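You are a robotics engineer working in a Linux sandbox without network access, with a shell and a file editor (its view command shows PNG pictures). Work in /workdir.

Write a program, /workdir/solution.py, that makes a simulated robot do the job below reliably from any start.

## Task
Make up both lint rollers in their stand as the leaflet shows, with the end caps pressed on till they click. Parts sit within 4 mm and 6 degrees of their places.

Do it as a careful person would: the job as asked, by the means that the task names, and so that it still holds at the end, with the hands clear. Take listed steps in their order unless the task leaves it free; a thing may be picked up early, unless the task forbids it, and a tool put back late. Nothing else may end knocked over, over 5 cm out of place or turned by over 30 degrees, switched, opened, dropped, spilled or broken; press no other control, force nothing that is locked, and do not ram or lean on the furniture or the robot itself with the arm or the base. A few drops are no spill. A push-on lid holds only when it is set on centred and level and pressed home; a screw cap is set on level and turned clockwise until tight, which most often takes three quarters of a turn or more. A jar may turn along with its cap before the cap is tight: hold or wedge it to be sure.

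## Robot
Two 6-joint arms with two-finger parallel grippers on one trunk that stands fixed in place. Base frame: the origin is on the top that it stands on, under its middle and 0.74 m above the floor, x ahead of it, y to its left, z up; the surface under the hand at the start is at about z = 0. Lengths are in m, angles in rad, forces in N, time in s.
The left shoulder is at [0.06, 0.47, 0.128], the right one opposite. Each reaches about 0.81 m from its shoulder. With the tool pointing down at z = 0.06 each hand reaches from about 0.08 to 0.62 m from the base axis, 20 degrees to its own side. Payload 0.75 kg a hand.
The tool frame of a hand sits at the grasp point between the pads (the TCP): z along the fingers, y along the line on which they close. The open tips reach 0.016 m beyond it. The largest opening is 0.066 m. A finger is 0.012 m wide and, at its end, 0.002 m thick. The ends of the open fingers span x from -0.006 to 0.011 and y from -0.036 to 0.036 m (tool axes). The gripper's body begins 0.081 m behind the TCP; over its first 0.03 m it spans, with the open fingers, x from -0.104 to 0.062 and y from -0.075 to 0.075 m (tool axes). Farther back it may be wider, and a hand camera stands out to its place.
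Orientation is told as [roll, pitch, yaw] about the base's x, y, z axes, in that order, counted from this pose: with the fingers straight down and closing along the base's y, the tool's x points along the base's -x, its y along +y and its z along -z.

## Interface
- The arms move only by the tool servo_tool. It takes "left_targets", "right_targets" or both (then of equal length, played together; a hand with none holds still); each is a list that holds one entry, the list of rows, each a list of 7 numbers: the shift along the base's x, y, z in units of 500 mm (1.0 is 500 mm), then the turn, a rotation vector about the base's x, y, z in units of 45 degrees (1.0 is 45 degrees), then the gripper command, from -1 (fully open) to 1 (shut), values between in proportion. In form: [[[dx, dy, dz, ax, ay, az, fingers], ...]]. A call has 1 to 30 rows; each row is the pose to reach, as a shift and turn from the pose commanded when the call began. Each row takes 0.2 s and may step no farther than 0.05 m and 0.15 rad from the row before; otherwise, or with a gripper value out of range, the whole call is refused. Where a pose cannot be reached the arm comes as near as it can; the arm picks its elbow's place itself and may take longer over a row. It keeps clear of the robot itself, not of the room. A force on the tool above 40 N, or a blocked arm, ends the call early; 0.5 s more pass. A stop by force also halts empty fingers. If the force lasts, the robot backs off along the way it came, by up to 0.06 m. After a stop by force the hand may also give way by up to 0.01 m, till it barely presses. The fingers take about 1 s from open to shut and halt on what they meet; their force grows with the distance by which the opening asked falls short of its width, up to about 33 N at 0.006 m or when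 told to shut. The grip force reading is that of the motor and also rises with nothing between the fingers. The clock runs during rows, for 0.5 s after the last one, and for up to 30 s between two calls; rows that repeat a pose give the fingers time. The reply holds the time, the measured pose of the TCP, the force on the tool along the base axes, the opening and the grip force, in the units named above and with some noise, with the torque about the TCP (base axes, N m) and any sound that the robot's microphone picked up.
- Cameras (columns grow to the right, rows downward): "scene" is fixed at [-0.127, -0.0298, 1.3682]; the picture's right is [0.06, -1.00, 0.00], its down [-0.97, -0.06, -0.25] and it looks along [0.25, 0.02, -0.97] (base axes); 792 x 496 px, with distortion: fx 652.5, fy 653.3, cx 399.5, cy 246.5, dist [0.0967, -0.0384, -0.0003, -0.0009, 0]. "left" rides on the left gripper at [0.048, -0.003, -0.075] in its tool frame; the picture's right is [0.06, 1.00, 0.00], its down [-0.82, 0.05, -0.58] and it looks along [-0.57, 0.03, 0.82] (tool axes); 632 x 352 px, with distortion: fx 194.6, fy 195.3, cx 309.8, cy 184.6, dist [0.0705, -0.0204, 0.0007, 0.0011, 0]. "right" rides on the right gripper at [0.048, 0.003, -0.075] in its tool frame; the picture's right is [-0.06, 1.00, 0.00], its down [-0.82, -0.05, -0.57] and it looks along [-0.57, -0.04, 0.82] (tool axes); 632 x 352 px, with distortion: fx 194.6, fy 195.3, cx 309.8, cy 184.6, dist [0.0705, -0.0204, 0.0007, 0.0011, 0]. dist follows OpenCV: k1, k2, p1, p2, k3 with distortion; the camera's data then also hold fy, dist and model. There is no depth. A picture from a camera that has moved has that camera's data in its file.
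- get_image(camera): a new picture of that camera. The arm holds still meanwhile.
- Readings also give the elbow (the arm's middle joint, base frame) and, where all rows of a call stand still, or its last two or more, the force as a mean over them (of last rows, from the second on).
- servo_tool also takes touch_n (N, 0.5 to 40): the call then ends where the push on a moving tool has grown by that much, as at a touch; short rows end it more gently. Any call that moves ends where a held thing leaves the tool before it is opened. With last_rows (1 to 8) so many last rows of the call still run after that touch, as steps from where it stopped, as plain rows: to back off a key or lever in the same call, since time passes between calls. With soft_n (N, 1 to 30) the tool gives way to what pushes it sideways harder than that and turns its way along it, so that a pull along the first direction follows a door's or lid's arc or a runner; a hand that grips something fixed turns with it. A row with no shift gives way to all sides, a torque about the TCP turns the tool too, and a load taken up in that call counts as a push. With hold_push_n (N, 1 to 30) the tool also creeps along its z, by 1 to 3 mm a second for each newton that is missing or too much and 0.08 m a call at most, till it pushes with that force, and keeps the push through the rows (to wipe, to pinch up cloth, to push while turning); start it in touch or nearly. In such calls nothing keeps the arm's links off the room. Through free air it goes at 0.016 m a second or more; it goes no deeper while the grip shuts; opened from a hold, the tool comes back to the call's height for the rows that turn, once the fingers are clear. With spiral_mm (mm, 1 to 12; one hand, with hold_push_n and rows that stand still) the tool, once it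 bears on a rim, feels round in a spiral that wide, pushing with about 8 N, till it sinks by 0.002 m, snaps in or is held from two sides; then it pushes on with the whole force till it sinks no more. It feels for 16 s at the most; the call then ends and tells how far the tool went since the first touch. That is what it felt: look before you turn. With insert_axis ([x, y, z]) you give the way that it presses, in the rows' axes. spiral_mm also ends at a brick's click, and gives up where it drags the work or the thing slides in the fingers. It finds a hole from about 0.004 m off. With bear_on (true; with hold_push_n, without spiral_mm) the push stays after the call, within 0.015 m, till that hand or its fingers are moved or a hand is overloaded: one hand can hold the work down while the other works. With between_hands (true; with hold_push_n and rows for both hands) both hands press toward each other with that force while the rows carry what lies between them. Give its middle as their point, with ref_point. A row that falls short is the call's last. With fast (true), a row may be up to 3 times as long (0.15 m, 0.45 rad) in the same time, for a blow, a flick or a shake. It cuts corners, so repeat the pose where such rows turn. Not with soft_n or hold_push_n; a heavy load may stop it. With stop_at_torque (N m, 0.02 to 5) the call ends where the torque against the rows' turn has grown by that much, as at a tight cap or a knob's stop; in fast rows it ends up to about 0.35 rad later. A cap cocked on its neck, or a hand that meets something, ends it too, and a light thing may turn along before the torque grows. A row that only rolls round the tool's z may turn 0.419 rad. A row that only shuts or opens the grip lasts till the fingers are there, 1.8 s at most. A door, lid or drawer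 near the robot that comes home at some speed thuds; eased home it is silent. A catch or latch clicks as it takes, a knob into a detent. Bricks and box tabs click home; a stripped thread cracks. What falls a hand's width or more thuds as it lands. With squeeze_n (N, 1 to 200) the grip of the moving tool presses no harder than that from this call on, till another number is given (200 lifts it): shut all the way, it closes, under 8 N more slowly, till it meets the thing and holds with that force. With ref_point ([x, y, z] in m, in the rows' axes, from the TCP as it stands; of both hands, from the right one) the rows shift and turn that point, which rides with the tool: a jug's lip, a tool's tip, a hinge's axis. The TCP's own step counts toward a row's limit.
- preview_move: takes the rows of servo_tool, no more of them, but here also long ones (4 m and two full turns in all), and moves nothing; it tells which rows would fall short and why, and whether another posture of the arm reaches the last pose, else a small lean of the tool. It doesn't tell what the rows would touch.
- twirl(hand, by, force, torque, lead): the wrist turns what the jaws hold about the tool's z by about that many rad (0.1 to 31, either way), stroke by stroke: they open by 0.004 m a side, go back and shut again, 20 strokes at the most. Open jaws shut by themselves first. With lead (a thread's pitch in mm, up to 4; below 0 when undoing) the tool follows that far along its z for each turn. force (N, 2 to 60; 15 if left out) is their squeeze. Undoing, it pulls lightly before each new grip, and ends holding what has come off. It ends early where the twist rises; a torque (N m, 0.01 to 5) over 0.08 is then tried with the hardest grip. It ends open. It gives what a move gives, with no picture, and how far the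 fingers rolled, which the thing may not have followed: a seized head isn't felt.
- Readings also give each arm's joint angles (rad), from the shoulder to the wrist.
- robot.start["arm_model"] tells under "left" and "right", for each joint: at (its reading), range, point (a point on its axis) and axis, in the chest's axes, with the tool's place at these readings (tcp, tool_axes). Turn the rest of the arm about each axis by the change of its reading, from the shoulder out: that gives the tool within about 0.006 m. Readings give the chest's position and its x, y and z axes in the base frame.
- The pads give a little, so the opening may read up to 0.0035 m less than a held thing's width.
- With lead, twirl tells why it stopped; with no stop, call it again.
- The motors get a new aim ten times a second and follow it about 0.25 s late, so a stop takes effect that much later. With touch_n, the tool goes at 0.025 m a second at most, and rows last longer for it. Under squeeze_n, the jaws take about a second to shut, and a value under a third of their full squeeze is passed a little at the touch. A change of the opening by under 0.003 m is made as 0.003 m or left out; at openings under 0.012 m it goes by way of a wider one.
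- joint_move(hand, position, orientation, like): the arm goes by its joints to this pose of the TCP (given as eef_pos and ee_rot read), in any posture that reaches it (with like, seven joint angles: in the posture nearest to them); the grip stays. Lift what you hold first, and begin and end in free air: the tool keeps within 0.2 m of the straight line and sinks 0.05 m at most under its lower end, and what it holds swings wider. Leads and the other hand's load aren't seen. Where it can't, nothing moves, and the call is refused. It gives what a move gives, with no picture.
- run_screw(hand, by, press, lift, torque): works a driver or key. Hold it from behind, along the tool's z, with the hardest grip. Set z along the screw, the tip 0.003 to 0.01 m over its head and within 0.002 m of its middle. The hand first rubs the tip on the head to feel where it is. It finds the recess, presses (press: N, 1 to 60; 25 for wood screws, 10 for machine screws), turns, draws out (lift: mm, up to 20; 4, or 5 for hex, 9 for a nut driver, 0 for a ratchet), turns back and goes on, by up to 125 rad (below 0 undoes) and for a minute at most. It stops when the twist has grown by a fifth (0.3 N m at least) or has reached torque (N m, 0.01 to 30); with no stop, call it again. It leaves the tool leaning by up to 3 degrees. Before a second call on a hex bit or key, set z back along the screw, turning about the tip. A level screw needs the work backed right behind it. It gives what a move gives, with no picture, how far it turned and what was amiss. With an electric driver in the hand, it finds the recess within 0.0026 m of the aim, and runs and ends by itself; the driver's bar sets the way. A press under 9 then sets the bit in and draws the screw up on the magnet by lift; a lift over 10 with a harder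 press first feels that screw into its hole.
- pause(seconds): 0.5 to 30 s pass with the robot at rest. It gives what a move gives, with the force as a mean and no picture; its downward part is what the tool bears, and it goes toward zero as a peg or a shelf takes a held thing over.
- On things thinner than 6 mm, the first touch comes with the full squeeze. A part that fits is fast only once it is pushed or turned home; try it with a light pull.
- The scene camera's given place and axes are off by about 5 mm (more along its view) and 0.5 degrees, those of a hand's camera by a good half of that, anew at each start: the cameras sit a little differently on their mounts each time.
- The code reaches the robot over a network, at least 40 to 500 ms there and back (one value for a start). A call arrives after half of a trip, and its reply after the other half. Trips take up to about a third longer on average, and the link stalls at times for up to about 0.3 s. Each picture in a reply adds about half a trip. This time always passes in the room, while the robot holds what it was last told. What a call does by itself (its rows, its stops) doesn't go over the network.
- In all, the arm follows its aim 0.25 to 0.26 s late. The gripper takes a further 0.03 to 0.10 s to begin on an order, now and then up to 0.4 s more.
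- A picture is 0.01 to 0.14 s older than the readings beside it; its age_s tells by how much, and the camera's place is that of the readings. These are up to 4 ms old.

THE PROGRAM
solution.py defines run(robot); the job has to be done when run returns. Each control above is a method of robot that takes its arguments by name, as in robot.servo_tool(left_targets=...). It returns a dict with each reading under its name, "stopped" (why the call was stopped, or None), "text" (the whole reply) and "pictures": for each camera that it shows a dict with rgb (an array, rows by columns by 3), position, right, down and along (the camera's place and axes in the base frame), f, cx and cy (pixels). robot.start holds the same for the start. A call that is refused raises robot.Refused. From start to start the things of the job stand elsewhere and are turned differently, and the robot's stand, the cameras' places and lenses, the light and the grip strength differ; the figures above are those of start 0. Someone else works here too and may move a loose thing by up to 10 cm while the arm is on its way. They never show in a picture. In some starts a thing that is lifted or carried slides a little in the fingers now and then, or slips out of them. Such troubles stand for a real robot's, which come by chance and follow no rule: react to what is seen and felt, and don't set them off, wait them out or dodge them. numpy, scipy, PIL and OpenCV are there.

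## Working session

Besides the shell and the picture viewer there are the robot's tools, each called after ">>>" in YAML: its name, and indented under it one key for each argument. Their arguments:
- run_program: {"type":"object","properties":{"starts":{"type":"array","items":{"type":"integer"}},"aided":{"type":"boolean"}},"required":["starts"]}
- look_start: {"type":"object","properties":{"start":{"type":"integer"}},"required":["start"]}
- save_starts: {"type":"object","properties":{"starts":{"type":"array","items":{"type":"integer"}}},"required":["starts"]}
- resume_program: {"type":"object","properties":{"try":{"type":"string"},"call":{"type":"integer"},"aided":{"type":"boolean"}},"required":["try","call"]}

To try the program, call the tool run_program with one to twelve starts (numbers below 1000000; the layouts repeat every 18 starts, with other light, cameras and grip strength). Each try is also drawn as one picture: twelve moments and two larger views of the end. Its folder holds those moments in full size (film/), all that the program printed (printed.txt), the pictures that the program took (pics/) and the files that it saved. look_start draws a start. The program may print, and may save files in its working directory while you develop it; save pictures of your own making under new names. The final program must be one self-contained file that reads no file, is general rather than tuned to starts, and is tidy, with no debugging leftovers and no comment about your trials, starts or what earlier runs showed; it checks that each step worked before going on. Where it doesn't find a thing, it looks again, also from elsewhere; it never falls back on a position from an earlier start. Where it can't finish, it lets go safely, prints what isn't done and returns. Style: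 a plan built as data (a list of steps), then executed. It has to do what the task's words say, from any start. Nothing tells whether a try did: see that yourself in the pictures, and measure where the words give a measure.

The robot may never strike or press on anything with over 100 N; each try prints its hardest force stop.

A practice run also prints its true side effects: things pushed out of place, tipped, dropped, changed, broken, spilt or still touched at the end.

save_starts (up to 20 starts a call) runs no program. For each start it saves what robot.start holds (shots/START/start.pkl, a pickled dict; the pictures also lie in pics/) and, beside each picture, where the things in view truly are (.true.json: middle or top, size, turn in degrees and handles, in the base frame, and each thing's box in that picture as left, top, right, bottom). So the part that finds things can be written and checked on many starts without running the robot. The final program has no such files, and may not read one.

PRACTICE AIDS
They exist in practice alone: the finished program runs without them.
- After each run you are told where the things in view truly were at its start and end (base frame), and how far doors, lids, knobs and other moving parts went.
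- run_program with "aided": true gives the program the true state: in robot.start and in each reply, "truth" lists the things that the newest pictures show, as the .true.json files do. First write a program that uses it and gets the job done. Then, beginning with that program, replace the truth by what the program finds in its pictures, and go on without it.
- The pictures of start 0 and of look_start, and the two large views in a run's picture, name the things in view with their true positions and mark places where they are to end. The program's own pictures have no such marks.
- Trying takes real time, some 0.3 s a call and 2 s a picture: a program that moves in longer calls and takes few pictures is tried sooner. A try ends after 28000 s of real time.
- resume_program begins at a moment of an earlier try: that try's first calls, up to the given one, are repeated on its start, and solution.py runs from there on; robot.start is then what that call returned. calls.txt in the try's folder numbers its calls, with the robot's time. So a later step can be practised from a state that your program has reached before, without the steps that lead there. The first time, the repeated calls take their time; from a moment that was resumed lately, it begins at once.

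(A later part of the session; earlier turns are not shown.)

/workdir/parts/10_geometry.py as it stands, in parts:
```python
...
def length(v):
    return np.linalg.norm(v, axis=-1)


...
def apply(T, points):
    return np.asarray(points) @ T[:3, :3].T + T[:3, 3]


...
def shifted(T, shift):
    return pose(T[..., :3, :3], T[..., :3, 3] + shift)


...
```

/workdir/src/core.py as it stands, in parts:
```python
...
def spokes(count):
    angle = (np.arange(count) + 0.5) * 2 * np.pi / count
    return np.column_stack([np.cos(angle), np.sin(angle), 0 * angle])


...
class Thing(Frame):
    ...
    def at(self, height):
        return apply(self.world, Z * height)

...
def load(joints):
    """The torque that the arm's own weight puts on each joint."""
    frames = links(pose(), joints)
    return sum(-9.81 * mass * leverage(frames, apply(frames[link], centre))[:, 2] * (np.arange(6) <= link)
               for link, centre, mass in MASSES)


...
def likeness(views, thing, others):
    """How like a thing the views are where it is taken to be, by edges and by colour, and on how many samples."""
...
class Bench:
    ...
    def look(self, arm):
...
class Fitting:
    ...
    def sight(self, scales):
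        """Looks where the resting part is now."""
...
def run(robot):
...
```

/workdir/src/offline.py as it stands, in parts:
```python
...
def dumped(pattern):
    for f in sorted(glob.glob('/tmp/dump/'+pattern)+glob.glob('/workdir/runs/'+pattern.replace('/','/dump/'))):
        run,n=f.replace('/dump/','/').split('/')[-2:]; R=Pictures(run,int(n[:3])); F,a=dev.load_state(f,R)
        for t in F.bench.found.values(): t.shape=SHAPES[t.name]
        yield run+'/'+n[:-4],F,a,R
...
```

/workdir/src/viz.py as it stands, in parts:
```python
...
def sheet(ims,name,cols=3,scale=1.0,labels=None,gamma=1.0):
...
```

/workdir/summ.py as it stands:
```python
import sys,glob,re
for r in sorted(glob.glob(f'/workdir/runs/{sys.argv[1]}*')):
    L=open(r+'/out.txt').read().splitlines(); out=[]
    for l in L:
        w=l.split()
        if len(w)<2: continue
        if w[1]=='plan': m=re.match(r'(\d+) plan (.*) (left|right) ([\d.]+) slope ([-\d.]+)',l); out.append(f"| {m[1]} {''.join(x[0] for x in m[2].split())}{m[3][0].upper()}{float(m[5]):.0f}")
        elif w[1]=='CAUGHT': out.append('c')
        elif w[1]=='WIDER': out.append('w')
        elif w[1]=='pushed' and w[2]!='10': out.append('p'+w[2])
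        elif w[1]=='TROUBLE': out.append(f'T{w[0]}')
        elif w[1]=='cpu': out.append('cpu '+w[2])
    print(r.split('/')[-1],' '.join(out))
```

>>> run_program:
  starts: [118,119,120,121,122,123,124,125,126,127,128,130]
  aided: true

```text
start 118: the program ran to its end; ended at 601 s after 473 calls; force stops 0; side effects: none; picture: runs/020_start118/film.png
truly, at the start (base frame, m): pink roller handle middle [0.263, -0.181, 0.03], turned -90.0 degrees; short sticky roll middle [0.38, -0.304, 0.04], turned 90.0 degrees; white roller handle middle [0.267, 0.219, 0.037], turned -90.0 degrees; blue spool middle [0.213, 0.353, 0.059], turned 100.0 degrees; long sticky roll middle [0.365, 0.448, 0.019], turned -176.0 degrees; clear roller cover middle [0.183, -0.042, 0.073], turned 96.0 degrees; pink end cap middle [0.298, -0.262, 0.016], turned 18.0 degrees; white end cap middle [0.118, 0.244, 0.014], turned 101.0 degrees; roller stand middle [0.265, 0.018, 0.031], turned -90.0 degrees; red felt board middle [0.265, 0.018, 0.019], turned -90.0 degrees; lint roller leaflet middle [0.535, 0.018, 0.133], turned -90.0 degrees; pink t-shirt middle [0.334, -0.506, 0.041], its own corners (two of the hem, then the upper outer ends) [[0.415, -0.51, 0.006], [0.329, -0.529, 0.006], [0.314, -0.424, 0.015], [0.392, -0.565, 0.01]], the middle of its top edge [0.239, -0.453, 0.006], 16% lying open; small washing tub middle [0.34, -0.502, 0.045], turned 90.0 degrees
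truly, at the end (base frame, m): pink roller handle middle [0.265, -0.027, 0.094], turned -24.0 degrees; short sticky roll middle [0.265, -0.027, 0.128], turned -151.0 degrees; white roller handle middle [0.264, 0.061, 0.128], turned -127.0 degrees; blue spool middle [0.264, 0.061, 0.179], turned 13.0 degrees; long sticky roll middle [0.264, 0.061, 0.178], turned 165.0 degrees; clear roller cover middle [0.265, 0.06, 0.188], turned 113.0 degrees; pink end cap middle [0.265, -0.027, 0.17], turned 78.0 degrees; white end cap middle [0.264, 0.06, 0.239], turned -151.0 degrees; pink t-shirt middle [0.334, -0.506, 0.041], its own corners (two of the hem, then the upper outer ends) [[0.415, -0.51, 0.006], [0.329, -0.529, 0.006], [0.314, -0.424, 0.015], [0.392, -0.565, 0.01]], the middle of its top edge [0.239, -0.453, 0.006], 16% lying open; small washing tub middle [0.34, -0.502, 0.045], turned 90.0 degrees; lint roller leaflet middle [0.535, 0.018, 0.133], turned -90.0 degrees; roller stand middle [0.265, 0.018, 0.031], turned -90.0 degrees
Both rollers are made up.

start 119: the program ran to its end; ended at 652 s after 439 calls; force stops 0; side effects: none; picture: runs/020_start119/film.png
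truly, at the start (base frame, m): pink roller handle middle [0.312, -0.231, 0.03], turned -90.0 degrees; short sticky roll middle [0.424, -0.414, 0.032], turned -68.0 degrees; white roller handle middle [0.317, 0.169, 0.037], turned -90.0 degrees; blue spool middle [0.224, 0.287, 0.059], turned 50.0 degrees; long sticky roll middle [0.151, 0.298, 0.05], turned -47.0 degrees; clear roller cover middle [0.32, -0.414, 0.065], turned -123.0 degrees; pink end cap middle [0.165, -0.13, 0.013], turned 118.0 degrees; white end cap middle [0.4, 0.356, 0.008], turned 153.0 degrees; roller stand middle [0.315, -0.032, 0.031], turned -90.0 degrees; red felt board middle [0.315, -0.032, 0.019], turned -90.0 degrees; lint roller leaflet middle [0.575, 0.001, 0.133], turned -89.0 degrees
truly, at the end (base frame, m): pink roller handle middle [0.316, -0.078, 0.094], turned -71.0 degrees; short sticky roll middle [0.316, -0.077, 0.128], turned 49.0 degrees; white roller handle middle [0.316, 0.01, 0.128], turned -124.0 degrees; long sticky roll middle [0.314, 0.011, 0.178], turned -136.0 degrees; clear roller cover middle [0.316, 0.011, 0.188], turned -2.0 degrees; pink end cap middle [0.316, -0.078, 0.17], turned 30.0 degrees; white end cap middle [0.316, 0.01, 0.239], turned 49.0 degrees; pink t-shirt middle [0.384, -0.556, 0.041], its own corners (two of the hem, then the upper outer ends) [[0.465, -0.56, 0.006], [0.379, -0.579, 0.006], [0.363, -0.474, 0.015], [0.442, -0.615, 0.01]], the middle of its top edge [0.289, -0.503, 0.006], 16% lying open; small washing tub middle [0.39, -0.552, 0.045], turned 90.0 degrees; roller stand middle [0.315, -0.032, 0.031], turned -90.0 degrees; red felt board middle [0.315, -0.032, 0.019], turned -90.0 degrees; lint roller leaflet middle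 [0.575, 0.001, 0.133], turned -89.0 degrees
Both rollers are made up.

start 120: the program ran to its end; ended at 577 s after 438 calls; force stops 0; side effects: none; picture: runs/020_start120/film.png
truly, at the start (base frame, m): pink roller handle middle [0.312, -0.181, 0.03], turned -90.0 degrees; short sticky roll middle [0.188, -0.191, 0.04], turned 103.0 degrees; white roller handle middle [0.317, 0.219, 0.037], turned -90.0 degrees; blue spool middle [0.278, 0.361, 0.059], turned -147.0 degrees; long sticky roll middle [0.326, 0.283, 0.058], turned -99.0 degrees; clear roller cover middle [0.442, -0.313, 0.073], turned 28.0 degrees; pink end cap middle [0.359, -0.368, 0.008], turned -35.0 degrees; white end cap middle [0.188, 0.051, 0.016], turned -59.0 degrees; roller stand middle [0.315, 0.018, 0.031], turned -90.0 degrees; red felt board middle [0.315, 0.018, 0.019], turned -90.0 degrees; lint roller leaflet middle [0.585, 0.018, 0.133], turned -90.0 degrees; pink t-shirt middle [0.384, -0.506, 0.041], its own corners (two of the hem, then the upper outer ends) [[0.465, -0.51, 0.006], [0.379, -0.529, 0.006], [0.363, -0.424, 0.015], [0.442, -0.565, 0.01]], the middle of its top edge [0.289, -0.453, 0.006], 16% lying open; small washing tub middle [0.39, -0.502, 0.045], turned 90.0 degrees
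truly, at the end (base frame, m): pink roller handle middle [0.315, -0.027, 0.094], turned -85.0 degrees; short sticky roll middle [0.314, -0.027, 0.128], turned 134.0 degrees; white roller handle middle [0.315, 0.059, 0.128], turned -169.0 degrees; long sticky roll middle [0.315, 0.059, 0.178], turned 171.0 degrees; clear roller cover middle [0.316, 0.06, 0.188], turned 148.0 degrees; pink end cap middle [0.315, -0.027, 0.17], turned 69.0 degrees; white end cap middle [0.315, 0.059, 0.239], turned -75.0 degrees; pink t-shirt middle [0.384, -0.506, 0.041], its own corners (two of the hem, then the upper outer ends) [[0.465, -0.51, 0.006], [0.379, -0.529, 0.006], [0.363, -0.424, 0.015], [0.442, -0.565, 0.01]], the middle of its top edge [0.289, -0.453, 0.006], 16% lying open; small washing tub middle [0.39, -0.502, 0.045], turned 90.0 degrees; roller stand middle [0.315, 0.018, 0.031], turned -90.0 degrees; lint roller leaflet middle [0.585, 0.018, 0.133], turned -90.0 degrees
Both rollers are made up.

start 121: the program ran to its end; ended at 581 s after 462 calls; force stops 0; side effects: none; picture: runs/020_start121/film.png
truly, at the start (base frame, m): pink roller handle middle [0.262, -0.231, 0.03], turned -90.0 degrees; short sticky roll middle [0.213, -0.3, 0.04], turned -105.0 degrees; white roller handle middle [0.267, 0.169, 0.037], turned -90.0 degrees; blue spool middle [0.306, 0.349, 0.051], turned 164.0 degrees; long sticky roll middle [0.376, 0.305, 0.058], turned 70.0 degrees; clear roller cover middle [0.146, -0.086, 0.073], turned 143.0 degrees; pink end cap middle [0.106, -0.216, 0.008], turned 120.0 degrees; white end cap middle [0.17, 0.281, 0.016], turned 154.0 degrees; roller stand middle [0.265, -0.032, 0.031], turned -90.0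 degrees; red felt board middle [0.265, -0.032, 0.019], turned -90.0 degrees; lint roller leaflet middle [0.526, -0.017, 0.133], turned -88.0 degrees
truly, at the end (base frame, m): pink roller handle middle [0.266, -0.078, 0.094], turned -8.0 degrees; short sticky roll middle [0.266, -0.078, 0.128], turned -151.0 degrees; white roller handle middle [0.265, 0.009, 0.128], turned -159.0 degrees; blue spool middle [0.264, 0.009, 0.179], turned 75.0 degrees; long sticky roll middle [0.264, 0.008, 0.178], turned -20.0 degrees; clear roller cover middle [0.265, 0.01, 0.188], turned 174.0 degrees; pink end cap middle [0.266, -0.078, 0.17], turned 135.0 degrees; white end cap middle [0.265, 0.009, 0.239], turned 65.0 degrees; pink t-shirt middle [0.334, -0.556, 0.041], its own corners (two of the hem, then the upper outer ends) [[0.415, -0.56, 0.006], [0.329, -0.579, 0.006], [0.313, -0.474, 0.015], [0.392, -0.615, 0.01]], the middle of its top edge [0.239, -0.503, 0.006], 16% lying open; small washing tub middle [0.34, -0.552, 0.045], turned 90.0 degrees; lint roller leaflet middle [0.526, -0.017, 0.133], turned -88.0 degrees; roller stand middle [0.265, -0.032, 0.031], turned -90.0 degrees
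Both rollers are made up.

start 122: the program ran to its end; ended at 633 s after 503 calls; force stops 0; side effects: none; picture: runs/020_start122/film.png
truly, at the start (base frame, m): pink roller handle middle [0.212, -0.181, 0.03], turned -90.0 degrees; short sticky roll middle [0.222, -0.254, 0.04], turned -11.0 degrees; white roller handle middle [0.217, 0.219, 0.037], turned -90.0 degrees; blue spool middle [0.291, 0.309, 0.059], turned -43.0 degrees; long sticky roll middle [0.312, 0.456, 0.02], turned -179.0 degrees; clear roller cover middle [0.1, -0.021, 0.073], turned 11.0 degrees; pink end cap middle [0.34, -0.32, 0.016], turned -179.0 degrees; white end cap middle [0.099, 0.068, 0.016], turned 93.0 degrees; pink t-shirt middle [0.284, -0.506, 0.041], its own corners (two of the hem, then the upper outer ends) [[0.365, -0.51, 0.006], [0.279, -0.529, 0.006], [0.263, -0.424, 0.015], [0.342, -0.565, 0.01]], the middle of its top edge [0.189, -0.453, 0.006], 16% lying open; small washing tub middle [0.29, -0.502, 0.045], turned 90.0 degrees; roller stand middle [0.215, 0.018, 0.031], turned -90.0 degrees; lint roller leaflet middle [0.482, -0.04, 0.133], turned -89.0 degrees; red felt board middle [0.215, 0.018, 0.019], turned -90.0 degrees
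truly, at the end (base frame, m): pink roller handle middle [0.215, -0.027, 0.094], turned 6.0 degrees; short sticky roll middle [0.214, -0.027, 0.128], turned 65.0 degrees; white roller handle middle [0.216, 0.06, 0.128], turned -174.0 degrees; long sticky roll middle [0.215, 0.061, 0.178], turned 87.0 degrees; clear roller cover middle [0.216, 0.059, 0.188], turned 42.0 degrees; pink end cap middle [0.215, -0.027, 0.17], turned -88.0 degrees; white end cap middle [0.216, 0.06, 0.239], turned 154.0 degrees; pink t-shirt middle [0.284, -0.506, 0.041], its own corners (two of the hem, then the upper outer ends) [[0.365, -0.51, 0.006], [0.279, -0.529, 0.006], [0.263, -0.424, 0.015], [0.342, -0.565, 0.01]], the middle of its top edge [0.189, -0.453, 0.006], 16% lying open; small washing tub middle [0.29, -0.502, 0.045], turned 90.0 degrees; lint roller leaflet middle [0.482, -0.04, 0.133], turned -89.0 degrees
Fitting the white cap: a move of the left arm was refused: it found no way there; nothing moved.
Fitting the white cap: a move of the left arm was refused: it found no way there; nothing moved.
Both rollers are made up.

start 123: the program ran to its end; ended at 610 s after 492 calls; force stops 0; side effects: none; picture: runs/020_start123/film.png
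truly, at the start (base frame, m): pink roller handle middle [0.263, -0.231, 0.03], turned -90.0 degrees; short sticky roll middle [0.273, -0.325, 0.04], turned -19.0 degrees; white roller handle middle [0.267, 0.169, 0.037], turned -90.0 degrees; blue spool middle [0.41, 0.345, 0.051], turned -128.0 degrees; long sticky roll middle [0.126, 0.074, 0.058], turned -155.0 degrees; clear roller cover middle [0.327, -0.413, 0.065], turned -38.0 degrees; pink end cap middle [0.325, -0.315, 0.016], turned 175.0 degrees; white end cap middle [0.421, 0.273, 0.012], turned 128.0 degrees; roller stand middle [0.265, -0.032, 0.031], turned -90.0 degrees; lint roller leaflet middle [0.53, -0.056, 0.133], turned -90.0 degrees; red felt board middle [0.265, -0.032, 0.019], turned -90.0 degrees; pink t-shirt middle [0.334, -0.556, 0.041], its own corners (two of the hem, then the upper outer ends) [[0.415, -0.56, 0.006], [0.329, -0.579, 0.006], [0.314, -0.474, 0.015], [0.392, -0.615, 0.01]], the middle of its top edge [0.239, -0.503, 0.006], 16% lying open; small washing tub middle [0.34, -0.552, 0.045], turned 90.0 degrees
truly, at the end (base frame, m): pink roller handle middle [0.265, -0.077, 0.094], turned -7.0 degrees; short sticky roll middle [0.265, -0.077, 0.128], turned 73.0 degrees; white roller handle middle [0.265, 0.009, 0.128], turned -160.0 degrees; long sticky roll middle [0.265, 0.009, 0.178], turned -96.0 degrees; clear roller cover middle [0.265, 0.01, 0.188], turned 81.0 degrees; pink end cap middle [0.265, -0.077, 0.17], turned -66.0 degrees; white end cap middle [0.265, 0.009, 0.239], turned 54.0 degrees; pink t-shirt middle [0.334, -0.556, 0.041], its own corners (two of the hem, then the upper outer ends) [[0.415, -0.56, 0.006], [0.329, -0.579, 0.006], [0.314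, -0.474, 0.015], [0.392, -0.615, 0.01]], the middle of its top edge [0.239, -0.503, 0.006], 16% lying open; small washing tub middle [0.34, -0.552, 0.045], turned 90.0 degrees; lint roller leaflet middle [0.53, -0.056, 0.133], turned -90.0 degrees; roller stand middle [0.265, -0.032, 0.031], turned -90.0 degrees; red felt board middle [0.265, -0.032, 0.019], turned -90.0 degrees
Fitting the pink handle: the tub has been moved.
Both rollers are made up.

start 124: the program ran to its end; ended at 644 s after 443 calls; force stops 0; side effects: none; picture: runs/020_start124/film.png
truly, at the start (base frame, m): pink roller handle middle [0.363, -0.181, 0.03], turned -90.0 degrees; short sticky roll middle [0.347, -0.313, 0.04], turned 178.0 degrees; white roller handle middle [0.367, 0.219, 0.037], turned -90.0 degrees; blue spool middle [0.273, 0.122, 0.059], turned -109.0 degrees; long sticky roll middle [0.146, 0.027, 0.019], turned -84.0 degrees; clear roller cover middle [0.246, -0.223, 0.073], turned -177.0 degrees; pink end cap middle [0.255, -0.079, 0.016], turned -72.0 degrees; white end cap middle [0.41, 0.328, 0.016], turned 138.0 degrees; roller stand middle [0.365, 0.018, 0.031], turned -90.0 degrees; red felt board middle [0.365, 0.018, 0.019], turned -90.0 degrees; lint roller leaflet middle [0.626, 0.025, 0.133], turned -88.0 degrees; pink t-shirt middle [0.434, -0.506, 0.041], its own corners (two of the hem, then the upper outer ends) [[0.515, -0.509, 0.006], [0.429, -0.529, 0.006], [0.414, -0.424, 0.015], [0.492, -0.565, 0.01]], the middle of its top edge [0.339, -0.452, 0.006], 16% lying open; small washing tub middle [0.44, -0.502, 0.045], turned 90.0 degrees
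truly, at the end (base frame, m): pink roller handle middle [0.365, -0.028, 0.094], turned -25.0 degrees; short sticky roll middle [0.366, -0.028, 0.128], turned -45.0 degrees; white roller handle middle [0.365, 0.06, 0.128], turned 154.0 degrees; blue spool middle [0.365, 0.06, 0.179], turned -156.0 degrees; long sticky roll middle [0.365, 0.06, 0.178], turned -46.0 degrees; clear roller cover middle [0.364, 0.06, 0.188], turned -133.0 degrees; pink end cap middle [0.365, -0.028, 0.17], turned -88.0 degrees; white end cap middle [0.365, 0.06, 0.239], turned 61.0 degrees; pink t-shirt middle [0.434, -0.506, 0.041], its own corners (two of the hem, then the upper outer ends) [[0.515, -0.509, 0.006], [0.429, -0.529, 0.006], [0.414, -0.424, 0.015], [0.492, -0.565, 0.01]], the middle of its top edge [0.339, -0.452, 0.006], 16% lying open; small washing tub middle [0.44, -0.502, 0.045], turned 90.0 degrees; roller stand middle [0.365, 0.018, 0.031], turned -90.0 degrees; red felt board middle [0.365, 0.018, 0.019], turned -90.0 degrees
Fitting the pink handle: a move of the right arm was refused: it found no way there; nothing moved.
Both rollers are made up.

start 125: the program ran to its end; ended at 542 s after 434 calls; force stops 0; side effects: none; picture: runs/020_start125/film.png
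truly, at the start (base frame, m): pink roller handle middle [0.262, -0.181, 0.03], turned -90.0 degrees; short sticky roll middle [0.26, -0.281, 0.04], turned 104.0 degrees; white roller handle middle [0.267, 0.219, 0.037], turned -90.0 degrees; blue spool middle [0.222, 0.346, 0.059], turned 152.0 degrees; long sticky roll middle [0.141, 0.083, 0.058], turned 114.0 degrees; clear roller cover middle [0.278, -0.37, 0.065], turned 111.0 degrees; pink end cap middle [0.141, -0.191, 0.016], turned 0.0 degrees; white end cap middle [0.306, 0.328, 0.016], turned 59.0 degrees; roller stand middle [0.265, 0.018, 0.031], turned -90.0 degrees; red felt board middle [0.265, 0.018, 0.019], turned -90.0 degrees; lint roller leaflet middle [0.535, 0.018, 0.133], turned -90.0 degrees; pink t-shirt middle [0.334, -0.506, 0.041], its own corners (two of the hem, then the upper outer ends) [[0.415, -0.51, 0.006], [0.329, -0.529, 0.006], [0.313, -0.424, 0.015], [0.392, -0.565, 0.01]], the middle of its top edge [0.239, -0.453, 0.006], 16% lying open; small washing tub middle [0.34, -0.502, 0.045], turned 90.0 degrees
truly, at the end (base frame, m): pink roller handle middle [0.264, -0.029, 0.094], turned -53.0 degrees; short sticky roll middle [0.264, -0.029, 0.128], turned -166.0 degrees; white roller handle middle [0.265, 0.06, 0.128], turned -175.0 degrees; long sticky roll middle [0.266, 0.06, 0.178], turned 160.0 degrees; clear roller cover middle [0.265, 0.06, 0.188], turned -113.0 degrees; pink end cap middle [0.264, -0.029, 0.17], turned 45.0 degrees; white end cap middle [0.265, 0.06, 0.239], turned -31.0 degrees; pink t-shirt middle [0.334, -0.506, 0.041], its own corners (two of the hem, then the upper outer ends) [[0.415, -0.51, 0.006], [0.329, -0.529, 0.006], [0.313, -0.424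, 0.015], [0.392, -0.565, 0.01]], the middle of its top edge [0.239, -0.453, 0.006], 16% lying open; small washing tub middle [0.34, -0.502, 0.045], turned 90.0 degrees; lint roller leaflet middle [0.535, 0.018, 0.133], turned -90.0 degrees; roller stand middle [0.265, 0.018, 0.031], turned -90.0 degrees
Both rollers are made up.

start 126: the program ran to its end; ended at 640 s after 433 calls; force stops 0; side effects: none; picture: runs/020_start126/film.png
truly, at the start (base frame, m): pink roller handle middle [0.263, -0.231, 0.03], turned -90.0 degrees; short sticky roll middle [0.17, -0.04, 0.04], turned 31.0 degrees; white roller handle middle [0.267, 0.169, 0.037], turned -90.0 degrees; blue spool middle [0.397, 0.306, 0.059], turned -71.0 degrees; long sticky roll middle [0.158, 0.263, 0.058], turned -158.0 degrees; clear roller cover middle [0.279, -0.32, 0.073], turned -107.0 degrees; pink end cap middle [0.166, 0.027, 0.016], turned -60.0 degrees; white end cap middle [0.215, 0.106, 0.016], turned -172.0 degrees; roller stand middle [0.265, -0.032, 0.031], turned -90.0 degrees; lint roller leaflet middle [0.522, -0.033, 0.133], turned -89.0 degrees; red felt board middle [0.265, -0.032, 0.019], turned -90.0 degrees
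truly, at the end (base frame, m): pink roller handle middle [0.266, -0.078, 0.094], turned -21.0 degrees; short sticky roll middle [0.266, -0.078, 0.128], turned 31.0 degrees; white roller handle middle [0.265, 0.009, 0.128], turned -176.0 degrees; long sticky roll middle [0.265, 0.01, 0.178], turned 127.0 degrees; clear roller cover middle [0.266, 0.009, 0.188], turned -13.0 degrees; pink end cap middle [0.266, -0.078, 0.17], turned -59.0 degrees; white end cap middle [0.265, 0.009, 0.239], turned 173.0 degrees; pink t-shirt middle [0.334, -0.556, 0.041], its own corners (two of the hem, then the upper outer ends) [[0.415, -0.56, 0.006], [0.329, -0.579, 0.006], [0.314, -0.474, 0.015], [0.392, -0.615, 0.01]], the middle of its top edge [0.239, -0.503, 0.006], 16% lying open; small washing tub middle [0.34, -0.552, 0.045], turned 90.0 degrees; lint roller leaflet middle [0.522, -0.033, 0.133], turned -89.0 degrees; roller stand middle [0.265, -0.032, 0.031], turned -90.0 degrees
Both rollers are made up.

start 127: the program ran to its end; ended at 627 s after 494 calls; force stops 0; side effects: none; picture: runs/020_start127/film.png
truly, at the start (base frame, m): pink roller handle middle [0.262, -0.231, 0.03], turned -90.0 degrees; short sticky roll middle [0.255, -0.323, 0.04], turned 168.0 degrees; white roller handle middle [0.267, 0.169, 0.037], turned -90.0 degrees; blue spool middle [0.395, 0.293, 0.059], turned -150.0 degrees; long sticky roll middle [0.103, 0.301, 0.05], turned 158.0 degrees; clear roller cover middle [0.401, -0.334, 0.073], turned 118.0 degrees; pink end cap middle [0.114, -0.093, 0.013], turned 153.0 degrees; white end cap middle [0.171, 0.241, 0.016], turned 6.0 degrees; roller stand middle [0.265, -0.032, 0.031], turned -90.0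 degrees; lint roller leaflet middle [0.531, -0.015, 0.133], turned -89.0 degrees; red felt board middle [0.265, -0.032, 0.019], turned -90.0 degrees
truly, at the end (base frame, m): pink roller handle middle [0.266, -0.078, 0.094], turned -54.0 degrees; short sticky roll middle [0.266, -0.078, 0.128], turned -102.0 degrees; white roller handle middle [0.264, 0.01, 0.128], turned -160.0 degrees; long sticky roll middle [0.265, 0.01, 0.178], turned -112.0 degrees; clear roller cover middle [0.264, 0.01, 0.188], turned -110.0 degrees; pink end cap middle [0.266, -0.078, 0.17], turned -130.0 degrees; white end cap middle [0.264, 0.01, 0.239], turned 65.0 degrees; pink t-shirt middle [0.334, -0.556, 0.041], its own corners (two of the hem, then the upper outer ends) [[0.415, -0.56, 0.006], [0.329, -0.579, 0.006], [0.313, -0.474, 0.015], [0.392, -0.615, 0.01]], the middle of its top edge [0.239, -0.503, 0.006], 16% lying open; small washing tub middle [0.34, -0.552, 0.045], turned 90.0 degrees; lint roller leaflet middle [0.531, -0.015, 0.133], turned -89.0 degrees; roller stand middle [0.265, -0.032, 0.031], turned -90.0 degrees; red felt board middle [0.265, -0.032, 0.019], turned -90.0 degrees
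Fitting the cover: the cover is not where it was.
Both rollers are made up.

start 128: the program ran to its end; ended at 593 s after 442 calls; force stops 0; side effects: none; picture: runs/020_start128/film.png
truly, at the start (base frame, m): pink roller handle middle [0.363, -0.231, 0.03], turned -90.0 degrees; short sticky roll middle [0.35, -0.351, 0.04], turned 178.0 degrees; white roller handle middle [0.367, 0.169, 0.037], turned -90.0 degrees; blue spool middle [0.235, 0.022, 0.059], turned 51.0 degrees; long sticky roll middle [0.446, 0.281, 0.058], turned 96.0 degrees; clear roller cover middle [0.426, -0.353, 0.073], turned 93.0 degrees; pink end cap middle [0.202, -0.079, 0.008], turned -134.0 degrees; white end cap middle [0.214, 0.204, 0.013], turned 176.0 degrees; roller stand middle [0.365, -0.032, 0.031], turned -90.0 degrees; red felt board middle [0.365, -0.032, 0.019], turned -90.0 degrees; lint roller leaflet middle [0.622, -0.037, 0.133], turned -90.0 degrees
truly, at the end (base frame, m): pink roller handle middle [0.366, -0.077, 0.094], turned -54.0 degrees; short sticky roll middle [0.366, -0.077, 0.128], turned -108.0 degrees; white roller handle middle [0.365, 0.01, 0.128], turned -160.0 degrees; long sticky roll middle [0.364, 0.009, 0.178], turned 3.0 degrees; clear roller cover middle [0.365, 0.01, 0.188], turned -162.0 degrees; pink end cap middle [0.366, -0.077, 0.17], turned -119.0 degrees; white end cap middle [0.365, 0.009, 0.239], turned -63.0 degrees; pink t-shirt middle [0.434, -0.556, 0.041], its own corners (two of the hem, then the upper outer ends) [[0.515, -0.559, 0.006], [0.429, -0.579, 0.006], [0.414, -0.474, 0.015], [0.492, -0.615, 0.01]], the middle of its top edge [0.339, -0.502, 0.006], 16% lying open; small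 washing tub middle [0.44, -0.552, 0.045], turned 90.0 degrees; roller stand middle [0.365, -0.032, 0.031], turned -90.0 degrees; red felt board middle [0.365, -0.032, 0.019], turned -90.0 degrees; lint roller leaflet middle [0.622, -0.037, 0.133], turned -90.0 degrees
Both rollers are made up.

start 130: the program ran to its end; ended at 680 s after 564 calls; force stops 0; side effects: none; picture: runs/020_start130/film.png
truly, at the start (base frame, m): pink roller handle middle [0.363, -0.131, 0.03], turned -90.0 degrees; short sticky roll middle [0.28, 0.106, 0.04], turned -70.0 degrees; white roller handle middle [0.367, 0.269, 0.037], turned -90.0 degrees; blue spool middle [0.352, 0.393, 0.059], turned -144.0 degrees; long sticky roll middle [0.45, 0.373, 0.058], turned 137.0 degrees; clear roller cover middle [0.131, -0.176, 0.025], turned -86.0 degrees; pink end cap middle [0.427, -0.253, 0.016], turned -171.0 degrees; white end cap middle [0.201, 0.305, 0.008], turned -40.0 degrees; roller stand middle [0.365, 0.068, 0.031], turned -90.0 degrees; red felt board middle [0.365, 0.068, 0.019], turned -90.0 degrees; lint roller leaflet middle [0.627, 0.111, 0.133], turned -91.0 degrees; pink t-shirt middle [0.434, -0.456, 0.041], its own corners (two of the hem, then the upper outer ends) [[0.515, -0.459, 0.006], [0.429, -0.479, 0.006], [0.414, -0.374, 0.015], [0.492, -0.515, 0.01]], the middle of its top edge [0.339, -0.402, 0.006], 16% lying open; small washing tub middle [0.44, -0.452, 0.045], turned 90.0 degrees
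truly, at the end (base frame, m): pink roller handle middle [0.366, 0.023, 0.094], turned -82.0 degrees; short sticky roll middle [0.365, 0.022, 0.128], turned -71.0 degrees; white roller handle middle [0.366, 0.11, 0.128], turned -143.0 degrees; long sticky roll middle [0.367, 0.11, 0.178], turned 62.0 degrees; clear roller cover middle [0.365, 0.11, 0.188], turned 147.0 degrees; pink end cap middle [0.366, 0.023, 0.17], turned -97.0 degrees; white end cap middle [0.365, 0.11, 0.239], turned -116.0 degrees; pink t-shirt middle [0.434, -0.456, 0.041], its own corners (two of the hem, then the upper outer ends) [[0.515, -0.459, 0.006], [0.429, -0.479, 0.006], [0.414, -0.374, 0.015], [0.492, -0.515, 0.01]], the middle of its top edge [0.339, -0.402, 0.006], 16% lying open; small washing tub middle [0.44, -0.452, 0.045], turned 90.0 degrees; roller stand middle [0.365, 0.068, 0.031], turned -90.0 degrees; lint roller leaflet middle [0.627, 0.111, 0.133], turned -91.0 degrees; red felt board middle [0.365, 0.068, 0.019], turned -90.0 degrees
Fitting the cover: the cover is not where it was.
Both rollers are made up.
```

```bash
cd /workdir && python3 summ.py 020; for s in 122 124 123 127 130; do echo == $s; grep -E "^[0-9]+ (TROUBLE|kept|low|sight cover|found cover|closedness cover)" runs/020_start$s/out.txt | cut -c1-170; done; ls runs/020_start130/dump | head -3
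```

```text
020_start118 | 38 phR15 | 83 srR55 | 136 pcR70 | 194 whL15 | 251 sL45 | 304 lrL35 | 355 wcL55 | 411 cL45 w w w w cpu 175.95
020_start119 | 38 phR15 | 78 srR45 | 124 pcR55 | 169 whL15 | 228 sL45 | 282 lrL45 | 341 wcL55 | 384 cR45 cpu 168.54
020_start120 | 38 phR25 | 86 srL45 | 136 pcR45 | 182 whL15 | 234 sL45 | 287 lrL45 | 336 wcL55 | 377 cR35 cpu 171.23
020_start121 | 38 phR25 | 78 srR45 | 132 pcR55 | 188 whL15 | 241 sL45 | 295 lrL45 | 362 wcL55 | 410 cL55 cpu 166.37
020_start122 | 37 phR25 | 83 srR55 | 140 pcR55 | 188 whL15 | 235 sL45 | 305 lrL35 | 352 wcL45 T375 T379 | 389 wcL45 | 432 cL55 w w w w cpu 189.36
020_start123 | 39 phR25 T57 | 119 srR45 | 170 pcR70 c | 224 whL15 | 274 sL45 | 332 lrL45 | 385 wcL55 | 437 cR45 cpu 191.68
020_start124 | 38 phR25 T55 | 90 srR45 | 143 pcL55 | 189 whL25 | 239 sL45 | 301 lrL25 | 347 wcL55 | 387 cL35 w w w w cpu 178.81
020_start125 | 38 phR25 | 86 srR55 | 132 pcR55 | 178 whL25 | 229 sL45 | 283 lrL55 | 328 wcL55 | 374 cR35 cpu 172.22
020_start126 | 38 phR15 | 80 srR55 | 131 pcR70 | 174 whL15 | 224 sL45 | 279 lrL45 | 330 wcL70 | 376 cR45 cpu 180.86
020_start127 | 38 phR25 | 84 srR55 | 131 pcL55 | 175 whL15 | 224 sL45 | 275 lrL45 | 328 wcL55 | 380 cR45 T389 | 437 cR45 w w w cpu 195.16
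020_start128 | 38 phR15 | 79 srR55 | 128 pcR55 | 170 whL15 | 216 sL45 | 283 lrL45 | 334 wcL55 | 387 cR45 cpu 176.76
020_start130 | 77 phR15 | 129 srR45 | 180 pcR55 | 224 whL15 | 278 sL45 | 339 lrL45 | 383 wcL55 | 442 cR25 T448 | 506 cR15 cpu 204.53
== 122
36 found cover [ 96.1 -19.3   8. ] [ 0.  0.  1.] [0.62, 0.62, 0.36, 0.36, 0.35]
352 kept stand 0.43 152.45 159
375 TROUBLE a move of the left arm was refused: it found no way there; nothing moved
379 TROUBLE a move of the left arm was refused: it found no way there; nothing moved
441 sight cover [ 0.   0.4  0.1] [ 0. -0.  1.] 0.57 161
443 sight cover [-0.2 -0.1 -0. ] [-0.  0.  1.] 0.52 191
== 124
37 found cover [ 257.4 -201.3    8. ] [ 0.  0.  1.] [0.61, 0.61, 0.37, 0.37, 0.37]
55 TROUBLE a move of the right arm was refused: it found no way there; nothing moved
396 sight cover [ 1.   0.3 -0.1] [ 0.  0.  1.] 0.59 234
398 sight cover [ 0.1  0.8 -0.4] [ 0. -0.  1.] 0.63 216
== 123
38 found cover [ 331. -423.    0.] [ 0.  0.  1.] [0.56, 0.56, 0.3, 0.3, 0.29]
57 kept tub 0.15 10.39 21
57 TROUBLE the tub has been moved
61 kept tub 0.14 10.39 21
445 sight cover [-0.  -0.6  0.8] [ 0.  0.  1.] 0.52 240
447 sight cover [-0.1  1.8 -0. ] [-0. -0.  1.] 0.57 234
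== 127
37 found cover [ 404.2 -330.5    8. ] [ 0.  0.  1.] [0.53, 0.52, 0.3, 0.29, 0.29]
387 sight cover [ 1.3 -2.1  0.9] [ 0.  0.  1.] 0.39 235
389 sight cover [ 0.2 -0.4 -0. ] [-0.  0.  1.] 0.36 242
389 TROUBLE the cover is not where it was
436 found cover [ 403.5 -329.9    8. ] [ 0.  0.  1.] [0.58, 0.57, 0.55, 0.55, 0.28]
444 sight cover [ 0.1 -1.  -0.8] [ 0.  0.  1.] 0.4 192
446 sight cover [ 1.9 -1.7  0.1] [ 0.  0.  1.] 0.41 225
== 130
76 found cover [  69.9 -178.3   25. ] [ 1.   0.1  0. ] [0.53, 0.52, 0.52, 0.52, 0.3]
224 kept cover 0.47 12.68 24
303 kept cover 0.46 12.68 24
361 kept cover 0.46 12.68 24
365 kept cover 0.48 12.68 24
408 kept cover 0.5 12.68 24
442 closedness cover 0 [  0.   65.9]
442 closedness cover 0.13 [  0.  -49.7]
448 sight cover [ 0.5  4.9  0.1] [-1.  -0.1 -0. ] 0.27 186
448 TROUBLE the cover is not where it was
488 low cover 0.31 261
488 found cover [  69.4 -179.2   25. ] [ 1.   0.1  0. ] [0.59, 0.59, 0.59, 0.59, 0.55]
506 closedness cover 0 [  0.   66.8]
506 closedness cover 0.13 [  0.  -52.3]
511 sight cover [ 0.5  0.4  0.3] [-1.  -0.1 -0. ] 0.4 169
513 sight cover [-0.7 -0.2 -0.1] [-1.  -0.1  0. ] 0.57 179
081_sight_pinkhandle.pkl
083_sight_pinkhandle.pkl
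097_measure_pinkhandle.pkl
```

```bash
cd /workdir && cat > moves.py <<'E'
import pickle, numpy as np, sys
np.set_printoptions(precision=2,suppress=True,linewidth=200)
f=open(f'/workdir/runs/{sys.argv[1]}/log.pkl','rb')
for i in range(int(sys.argv[3])):
    n,k,r=pickle.load(f)
    if i>=int(sys.argv[2]) and n!='get_image':
        h=k.get('hand') or ('left' if 'left_targets' in k else 'right')
        print(i,n[:5],h,np.delete(r[h+'_joint angles'],2),np.array(r[h+'_eef_pos']),'other',np.delete(r[('left' if h=='right' else 'right')+'_joint angles'],2),r['clock'])
E
for s in 122 124; do n=$(grep -m1 TROUBLE runs/020_start$s/out.txt | cut -d' ' -f1); python3 moves.py 020_start$s $((n-6)) $((n+14)); echo; done
```

```text
369 joint left [ 1.68  0.16  2.38  1.39 -0.42 -0.8 ] [0.1  0.07 0.03] other [ 0.29 -0.31  1.81 -0.04  1.13  0.04] 465.1
370 joint left [ 1.69  0.16  2.38  1.37 -0.43 -0.78] [0.1  0.07 0.03] other [ 0.29 -0.31  1.81 -0.04  1.13  0.04] 465.9
371 joint left [ 1.69  0.16  2.38  1.38 -0.43 -0.8 ] [0.09 0.07 0.02] other [ 0.29 -0.31  1.81 -0.04  1.13  0.04] 466.7
372 joint left [ 1.69  0.16  2.38  1.37 -0.43 -0.8 ] [0.09 0.07 0.02] other [ 0.29 -0.31  1.81 -0.04  1.13  0.04] 467.5
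373 servo left [ 1.7   0.16  2.38  1.39 -0.42 -0.81] [0.09 0.07 0.03] other [ 0.29 -0.31  1.81 -0.04  1.13  0.04] 468.9
374 servo left [ 1.7   0.03  2.35  1.77 -0.42 -1.22] [0.09 0.07 0.07] other [ 0.29 -0.31  1.81 -0.04  1.13  0.04] 472.4
375 joint left [ 1.61 -0.13  2.28  1.89 -0.4  -1.16] [0.12 0.05 0.15] other [ 0.29 -0.32  1.81 -0.04  1.13  0.04] 474.1
376 pause right [ 0.29 -0.32  1.81 -0.04  1.13  0.04] [ 0.41 -0.37  0.28] other [ 1.6  -0.13  2.28  1.89 -0.4  -1.16] 476.8
380 pause right [ 0.29 -0.32  1.81 -0.04  1.13  0.04] [ 0.41 -0.37  0.28] other [ 1.6  -0.13  2.27  1.89 -0.39 -1.16] 480.4
384 joint left [ 1.7  -0.04  2.32  1.92 -0.44 -1.4 ] [0.09 0.07 0.09] other [ 0.29 -0.32  1.81 -0.04  1.13  0.04] 482.0
386 servo left [ 1.71  0.16  2.38  1.4  -0.43 -0.81] [0.09 0.07 0.03] other [ 0.29 -0.32  1.81 -0.04  1.13  0.04] 487.1
387 servo left [ 1.71  0.16  2.38  1.4  -0.42 -0.81] [0.09 0.07 0.03] other [ 0.29 -0.32  1.81 -0.04  1.13  0.04] 488.5
388 servo left [ 1.8  -0.04  2.46  1.72 -0.49 -1.08] [0.07 0.11 0.06] other [ 0.29 -0.32  1.81 -0.04  1.13  0.04] 491.7

49 joint right [0.6  0.46 1.68 0.42 1.27 0.33] [ 0.34 -0.18  0.03] other [ 0.31 -0.29  1.82 -0.03  1.23  0.03] 83.2
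50 joint right [0.6  0.46 1.68 0.42 1.27 0.33] [ 0.34 -0.18  0.03] other [ 0.31 -0.29  1.82 -0.03  1.23  0.03] 84.1
51 servo right [0.6  0.46 1.68 0.43 1.27 0.32] [ 0.34 -0.18  0.03] other [ 0.31 -0.29  1.82 -0.03  1.23  0.03] 85.7
52 servo right [0.6  0.39 1.62 0.41 1.38 0.38] [ 0.35 -0.18  0.08] other [ 0.31 -0.29  1.82 -0.03  1.23  0.03] 89.2
53 joint right [0.59 0.3  1.52 0.4  1.28 0.53] [ 0.39 -0.16  0.14] other [ 0.31 -0.29  1.82 -0.03  1.23  0.03] 90.9
54 joint right [ 0.61  0.3   1.58 -0.09  0.77  0.69] [ 0.5  -0.18  0.13] other [ 0.31 -0.29  1.82 -0.03  1.23  0.03] 92.5
55 joint right [ 0.63  0.3   1.64 -0.58  0.26  0.85] [ 0.55 -0.14  0.18] other [ 0.31 -0.28  1.82 -0.03  1.23  0.03] 94.0
56 pause right [ 0.63  0.3   1.65 -0.6   0.25  0.87] [ 0.55 -0.14  0.17] other [ 0.31 -0.28  1.82 -0.04  1.23  0.03] 97.0
60 joint right [ 0.67  0.32  1.74 -0.96 -0.15  0.93] [ 0.51 -0.08  0.18] other [ 0.31 -0.28  1.82 -0.04  1.23  0.03] 100.2
61 joint right [ 0.69  0.32  1.83 -1.37 -0.56  1.05] [ 0.42 -0.03  0.16] other [ 0.31 -0.28  1.82 -0.04  1.23  0.03] 101.6
63 joint right [ 0.72  0.33  1.88 -1.6  -0.79  1.09] [ 0.35 -0.03  0.13] other [ 0.31 -0.28  1.82 -0.04  1.23  0.03] 103.2
64 joint left [ 0.58 -0.1   1.72 -0.12  1.14  0.36] [0.41 0.27 0.24] other [ 0.72  0.33  1.88 -1.61 -0.79  1.1 ] 105.5
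65 joint left [ 0.85  0.08  1.61 -0.22  1.05  0.71] [0.39 0.15 0.21] other [ 0.72  0.33  1.88 -1.61 -0.79  1.1 ] 106.8
66 joint left [ 1.31  0.36  1.54 -0.45  1.04  1.28] [0.26 0.01 0.11] other [ 0.72  0.33  1.88 -1.61 -0.79  1.1 ] 108.2
68 joint left [ 1.28  0.49  1.44 -0.56  1.02  1.28] [ 0.3  -0.    0.08] other [ 0.72  0.33  1.88 -1.61 -0.79  1.1 ] 109.8
```

```bash
cd /workdir && export OMP_NUM_THREADS=1 OPENBLAS_NUM_THREADS=1 && cat snaps.py; python3 - <<'E'
import sys; sys.path.insert(0,'src')
import viz,cv2,glob
ims=[cv2.imread(glob.glob(f'runs/020_start{s}/snaps/{n}_*')[0])[...,::-1] for s,n in ((127,387),(127,389),(127,446),(130,448),(130,511),(130,513))]
viz.sheet(ims,'a',3,scale=.8)
E
grep -hE "^[0-9]+ (found|place|board fit|low)" runs/020_start130/out.txt | cut -c1-150 | head -30
```

```text
import sys,glob,cv2; sys.path.insert(0,'src')
from viz import *
run=glob.glob(f'runs/{sys.argv[1]}')[0]; fs=[f for n in sys.argv[2:] for f in sorted(glob.glob(f'{run}/snaps/{int(n):03d}_*'))]
ims=[cv2.imread(f)[...,::-1] for f in fs]
sheet(ims,'a',1 if len(ims)==1 else 2 if max(i.shape[1] for i in ims)>700 else 3,1 if len(ims)==1 else .75,labels=['']*len(ims),gamma=.8)
37 board fit (0.8353139308864904, 38) [ 368.1   70.4    0. ]
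37 place [[0.8, 0.86, 0.91, 0.89, 0.86, 0.81], [0.95, 0.88, 0.89, 0.9, 0.84, 0.94]] [-5.8 -2.   0.3  2.5 -4.2 -0.2] [-2.3  2.5  1.6 -0.8 -4.   0.2]
37 found stand [ 367.7   69.3    8. ] [ 0.  0.  1.] [0.85, 0.85, 0.75, 0.75, 0.51]
37 found leaflet [ 535.8  116.4    0. ] [ 0.5 -0.   0.9] [0.76, 0.76, 0.74, 0.74, 0.27]
37 found tub [ 443.4 -452.7    0. ] [ 0.  0.  1.] [0.67, 0.67, 0.67, 0.67, 0.58]
37 found spool [ 353.8  396.     8. ] [ 0.  0.  1.] [0.75, 0.74, 0.43, 0.42, 0.36]
37 found pink handle [ 288.5 -128.8   30. ] [ 1.  0.  0.] [0.74, 0.74, 0.62, 0.62, 0.6]
37 found pink cap [ 431.3 -250.7    8. ] [ 0.  0.  1.] [0.73, 0.72, 0.45, 0.44, 0.44]
37 found white handle [ 256.6  271.    37.5] [ 1. -0.  0.] [0.83, 0.82, 0.58, 0.5, 0.47]
37 found long roll [ 452.4  376.     8. ] [ 0.  0.  1.] [0.75, 0.75, 0.71, 0.71, 0.38]
37 found short roll [ 282.5  107.2    8. ] [ 0.  0.  1.] [0.78, 0.78, 0.69, 0.69, 0.39]
37 found white cap [ 202.6  306.9    0. ] [ 0.  0.  1.] [0.7, 0.7, 0.48, 0.48, 0.46]
76 place [[0.84, 0.86, 0.9, 0.84, 0.85, 0.78], [0.92, 0.86, 0.94, 0.87, 0.86, 0.91]] [-5.8 -1.6  1.   3.2 -4.5 -0.4] [-2.7  2.3  2.8 -0.9 -5.1  0.2]
76 found cover [  69.9 -178.3   25. ] [ 1.   0.1  0. ] [0.53, 0.52, 0.52, 0.52, 0.3]
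488 place [[0.92, 0.82, 0.86, 0.84, 0.88, 0.89], [0.97, 0.87, 0.93, 0.86, 0.91, 0.92]] [-5.   1.1  1.7  3.4 -5.3 -0.3] [-0.7  1.7  2.5 -3.6 -8.8 -0. ]
488 low cover 0.31 261
488 found cover [  69.4 -179.2   25. ] [ 1.   0.1  0. ] [0.59, 0.59, 0.59, 0.59, 0.55]
```

View /workdir/pics/a.png

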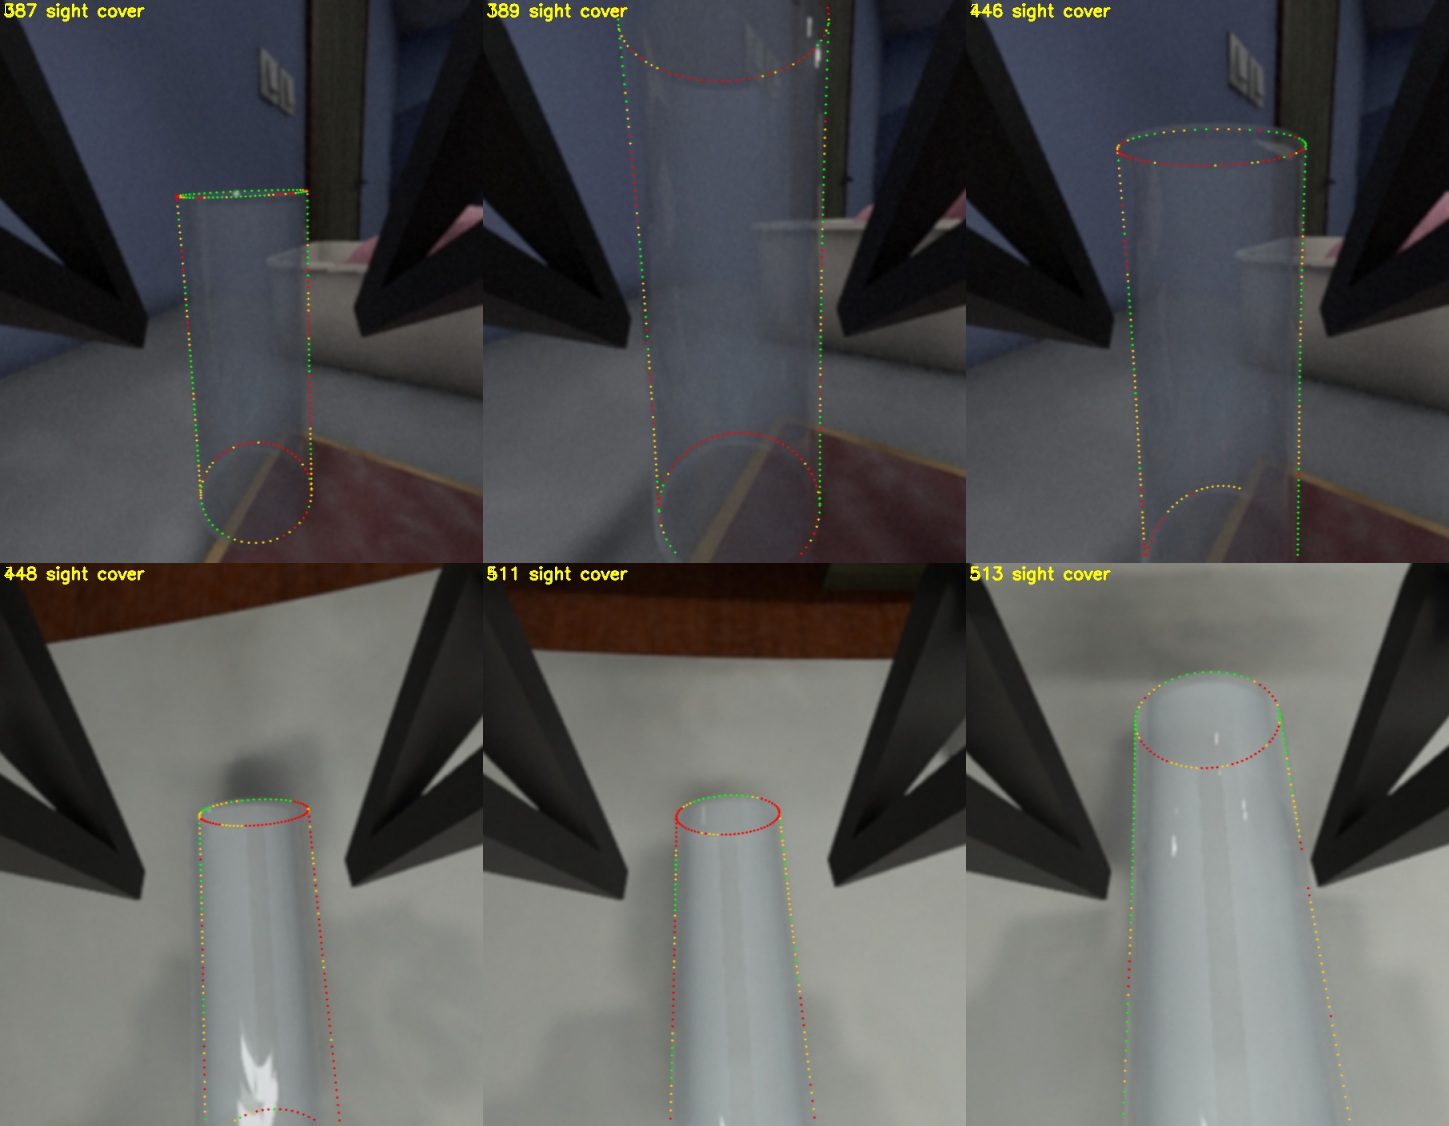

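```bash
cd /workdir && export OMP_NUM_THREADS=1 OPENBLAS_NUM_THREADS=1 && cat t55.py; cat > t65.py <<'E'
import sys,time,re; sys.path.insert(0,'/workdir/src')
from offline import *
from multiprocessing import Pool
def one(run):
    out=[]
    for tag,F,a,R in dumped(f'{run[5:]}/*sight_{sys.argv[2]}*'):
        B=F.bench; p=F.part; T0=p.T; v=B.look(F.arm); B.look=lambda arm:v; res=[]
        for d in [0*X,*spokes(4)*.003,*spokes(3)*.03,*spokes(3)*-.07]:
            p.T=shifted(T0,d)
            with suppress(Trouble): F.sight(*a)
            res.append((likeness([v],p,B.things)[0]*(length(p.at(0)-T0[:3,3]-d)<.008),p.middle))
        m=np.array([r[1] for r in res[:5]])
        out.append((tag[9:16],res[0][0],min(r[0] for r in res[:5]),max(r[0] for r in res[5:]),length(m-m.mean(0)).max()*1e3,length(m[0]-apply(T0,Z*p.shape.height/2))*1e3))
    return out
R=sum(Pool(2).map(one,sorted(glob.glob('runs/'+sys.argv[1]+'*')),1),[])
f=lambda k,s:' '.join('%.2f(%s)'%(r[k],r[0]) for r in sorted(R,key=lambda r:s*r[k])[:6])+' median %.2f'%np.median([r[k] for r in R])
print(len(R),'\nthere',f(1,1),'\nthere, off start',f(2,1),'\naway',f(3,-1),'\nscatter',f(4,-1),'\nshift',f(5,-1))
E
time python3 t65.py '0[12][089]' cover
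```

```text
import sys,time,glob; sys.path.insert(0,'/workdir/src')
from offline import *
from multiprocessing import Pool
cv2.setNumThreads(1)
name=sys.argv[1]
def one(f):
    B,V,T=pickle.load(open(f,'rb')); B.found.pop(name,None)
    for t in B.found.values(): t.shape=SHAPES[t.name]
    locate(V,name,B.things,B.board)
    R=sorted(locate.results,key=lambda r:-r[0]); true=true_things(B,T)[name]
    print(f[-6:-4],' '.join('%.2f(%.0f)'%(s,length(error(B,t,T))) for s,t in R[:5]),'like %.2f %d'%likeness(V,R[0][1],B.things),true.at(0)*1e3,flush=True)
Pool(2).map(one,sorted(glob.glob('/tmp/found_*'+(sys.argv[2] if sys.argv[2:] else '')+'.pkl')),1)
71 
there 0.33(130/447) 0.36(127/388) 0.39(127/386) 0.40(127/443) 0.40(130/510) 0.41(115/388) median 0.53 
there, off start 0.00(103/528) 0.00(103/688) 0.00(103/788) 0.31(130/447) 0.36(127/388) 0.37(115/388) median 0.53 
away 0.71(105/386) 0.68(123/446) 0.54(114/423) 0.50(121/418) 0.48(119/393) 0.47(103/740) median 0.35 
scatter 3.78(108/373) 2.92(127/443) 2.80(103/636) 2.73(125/381) 2.63(103/528) 2.63(103/788) median 0.19 
shift 7.22(103/636) 6.24(103/688) 5.94(103/528) 5.91(103/583) 4.96(103/475) 4.86(103/740) median 1.18
real	0m57.964s
user	1m39.518s
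sys	0m2.137s
```

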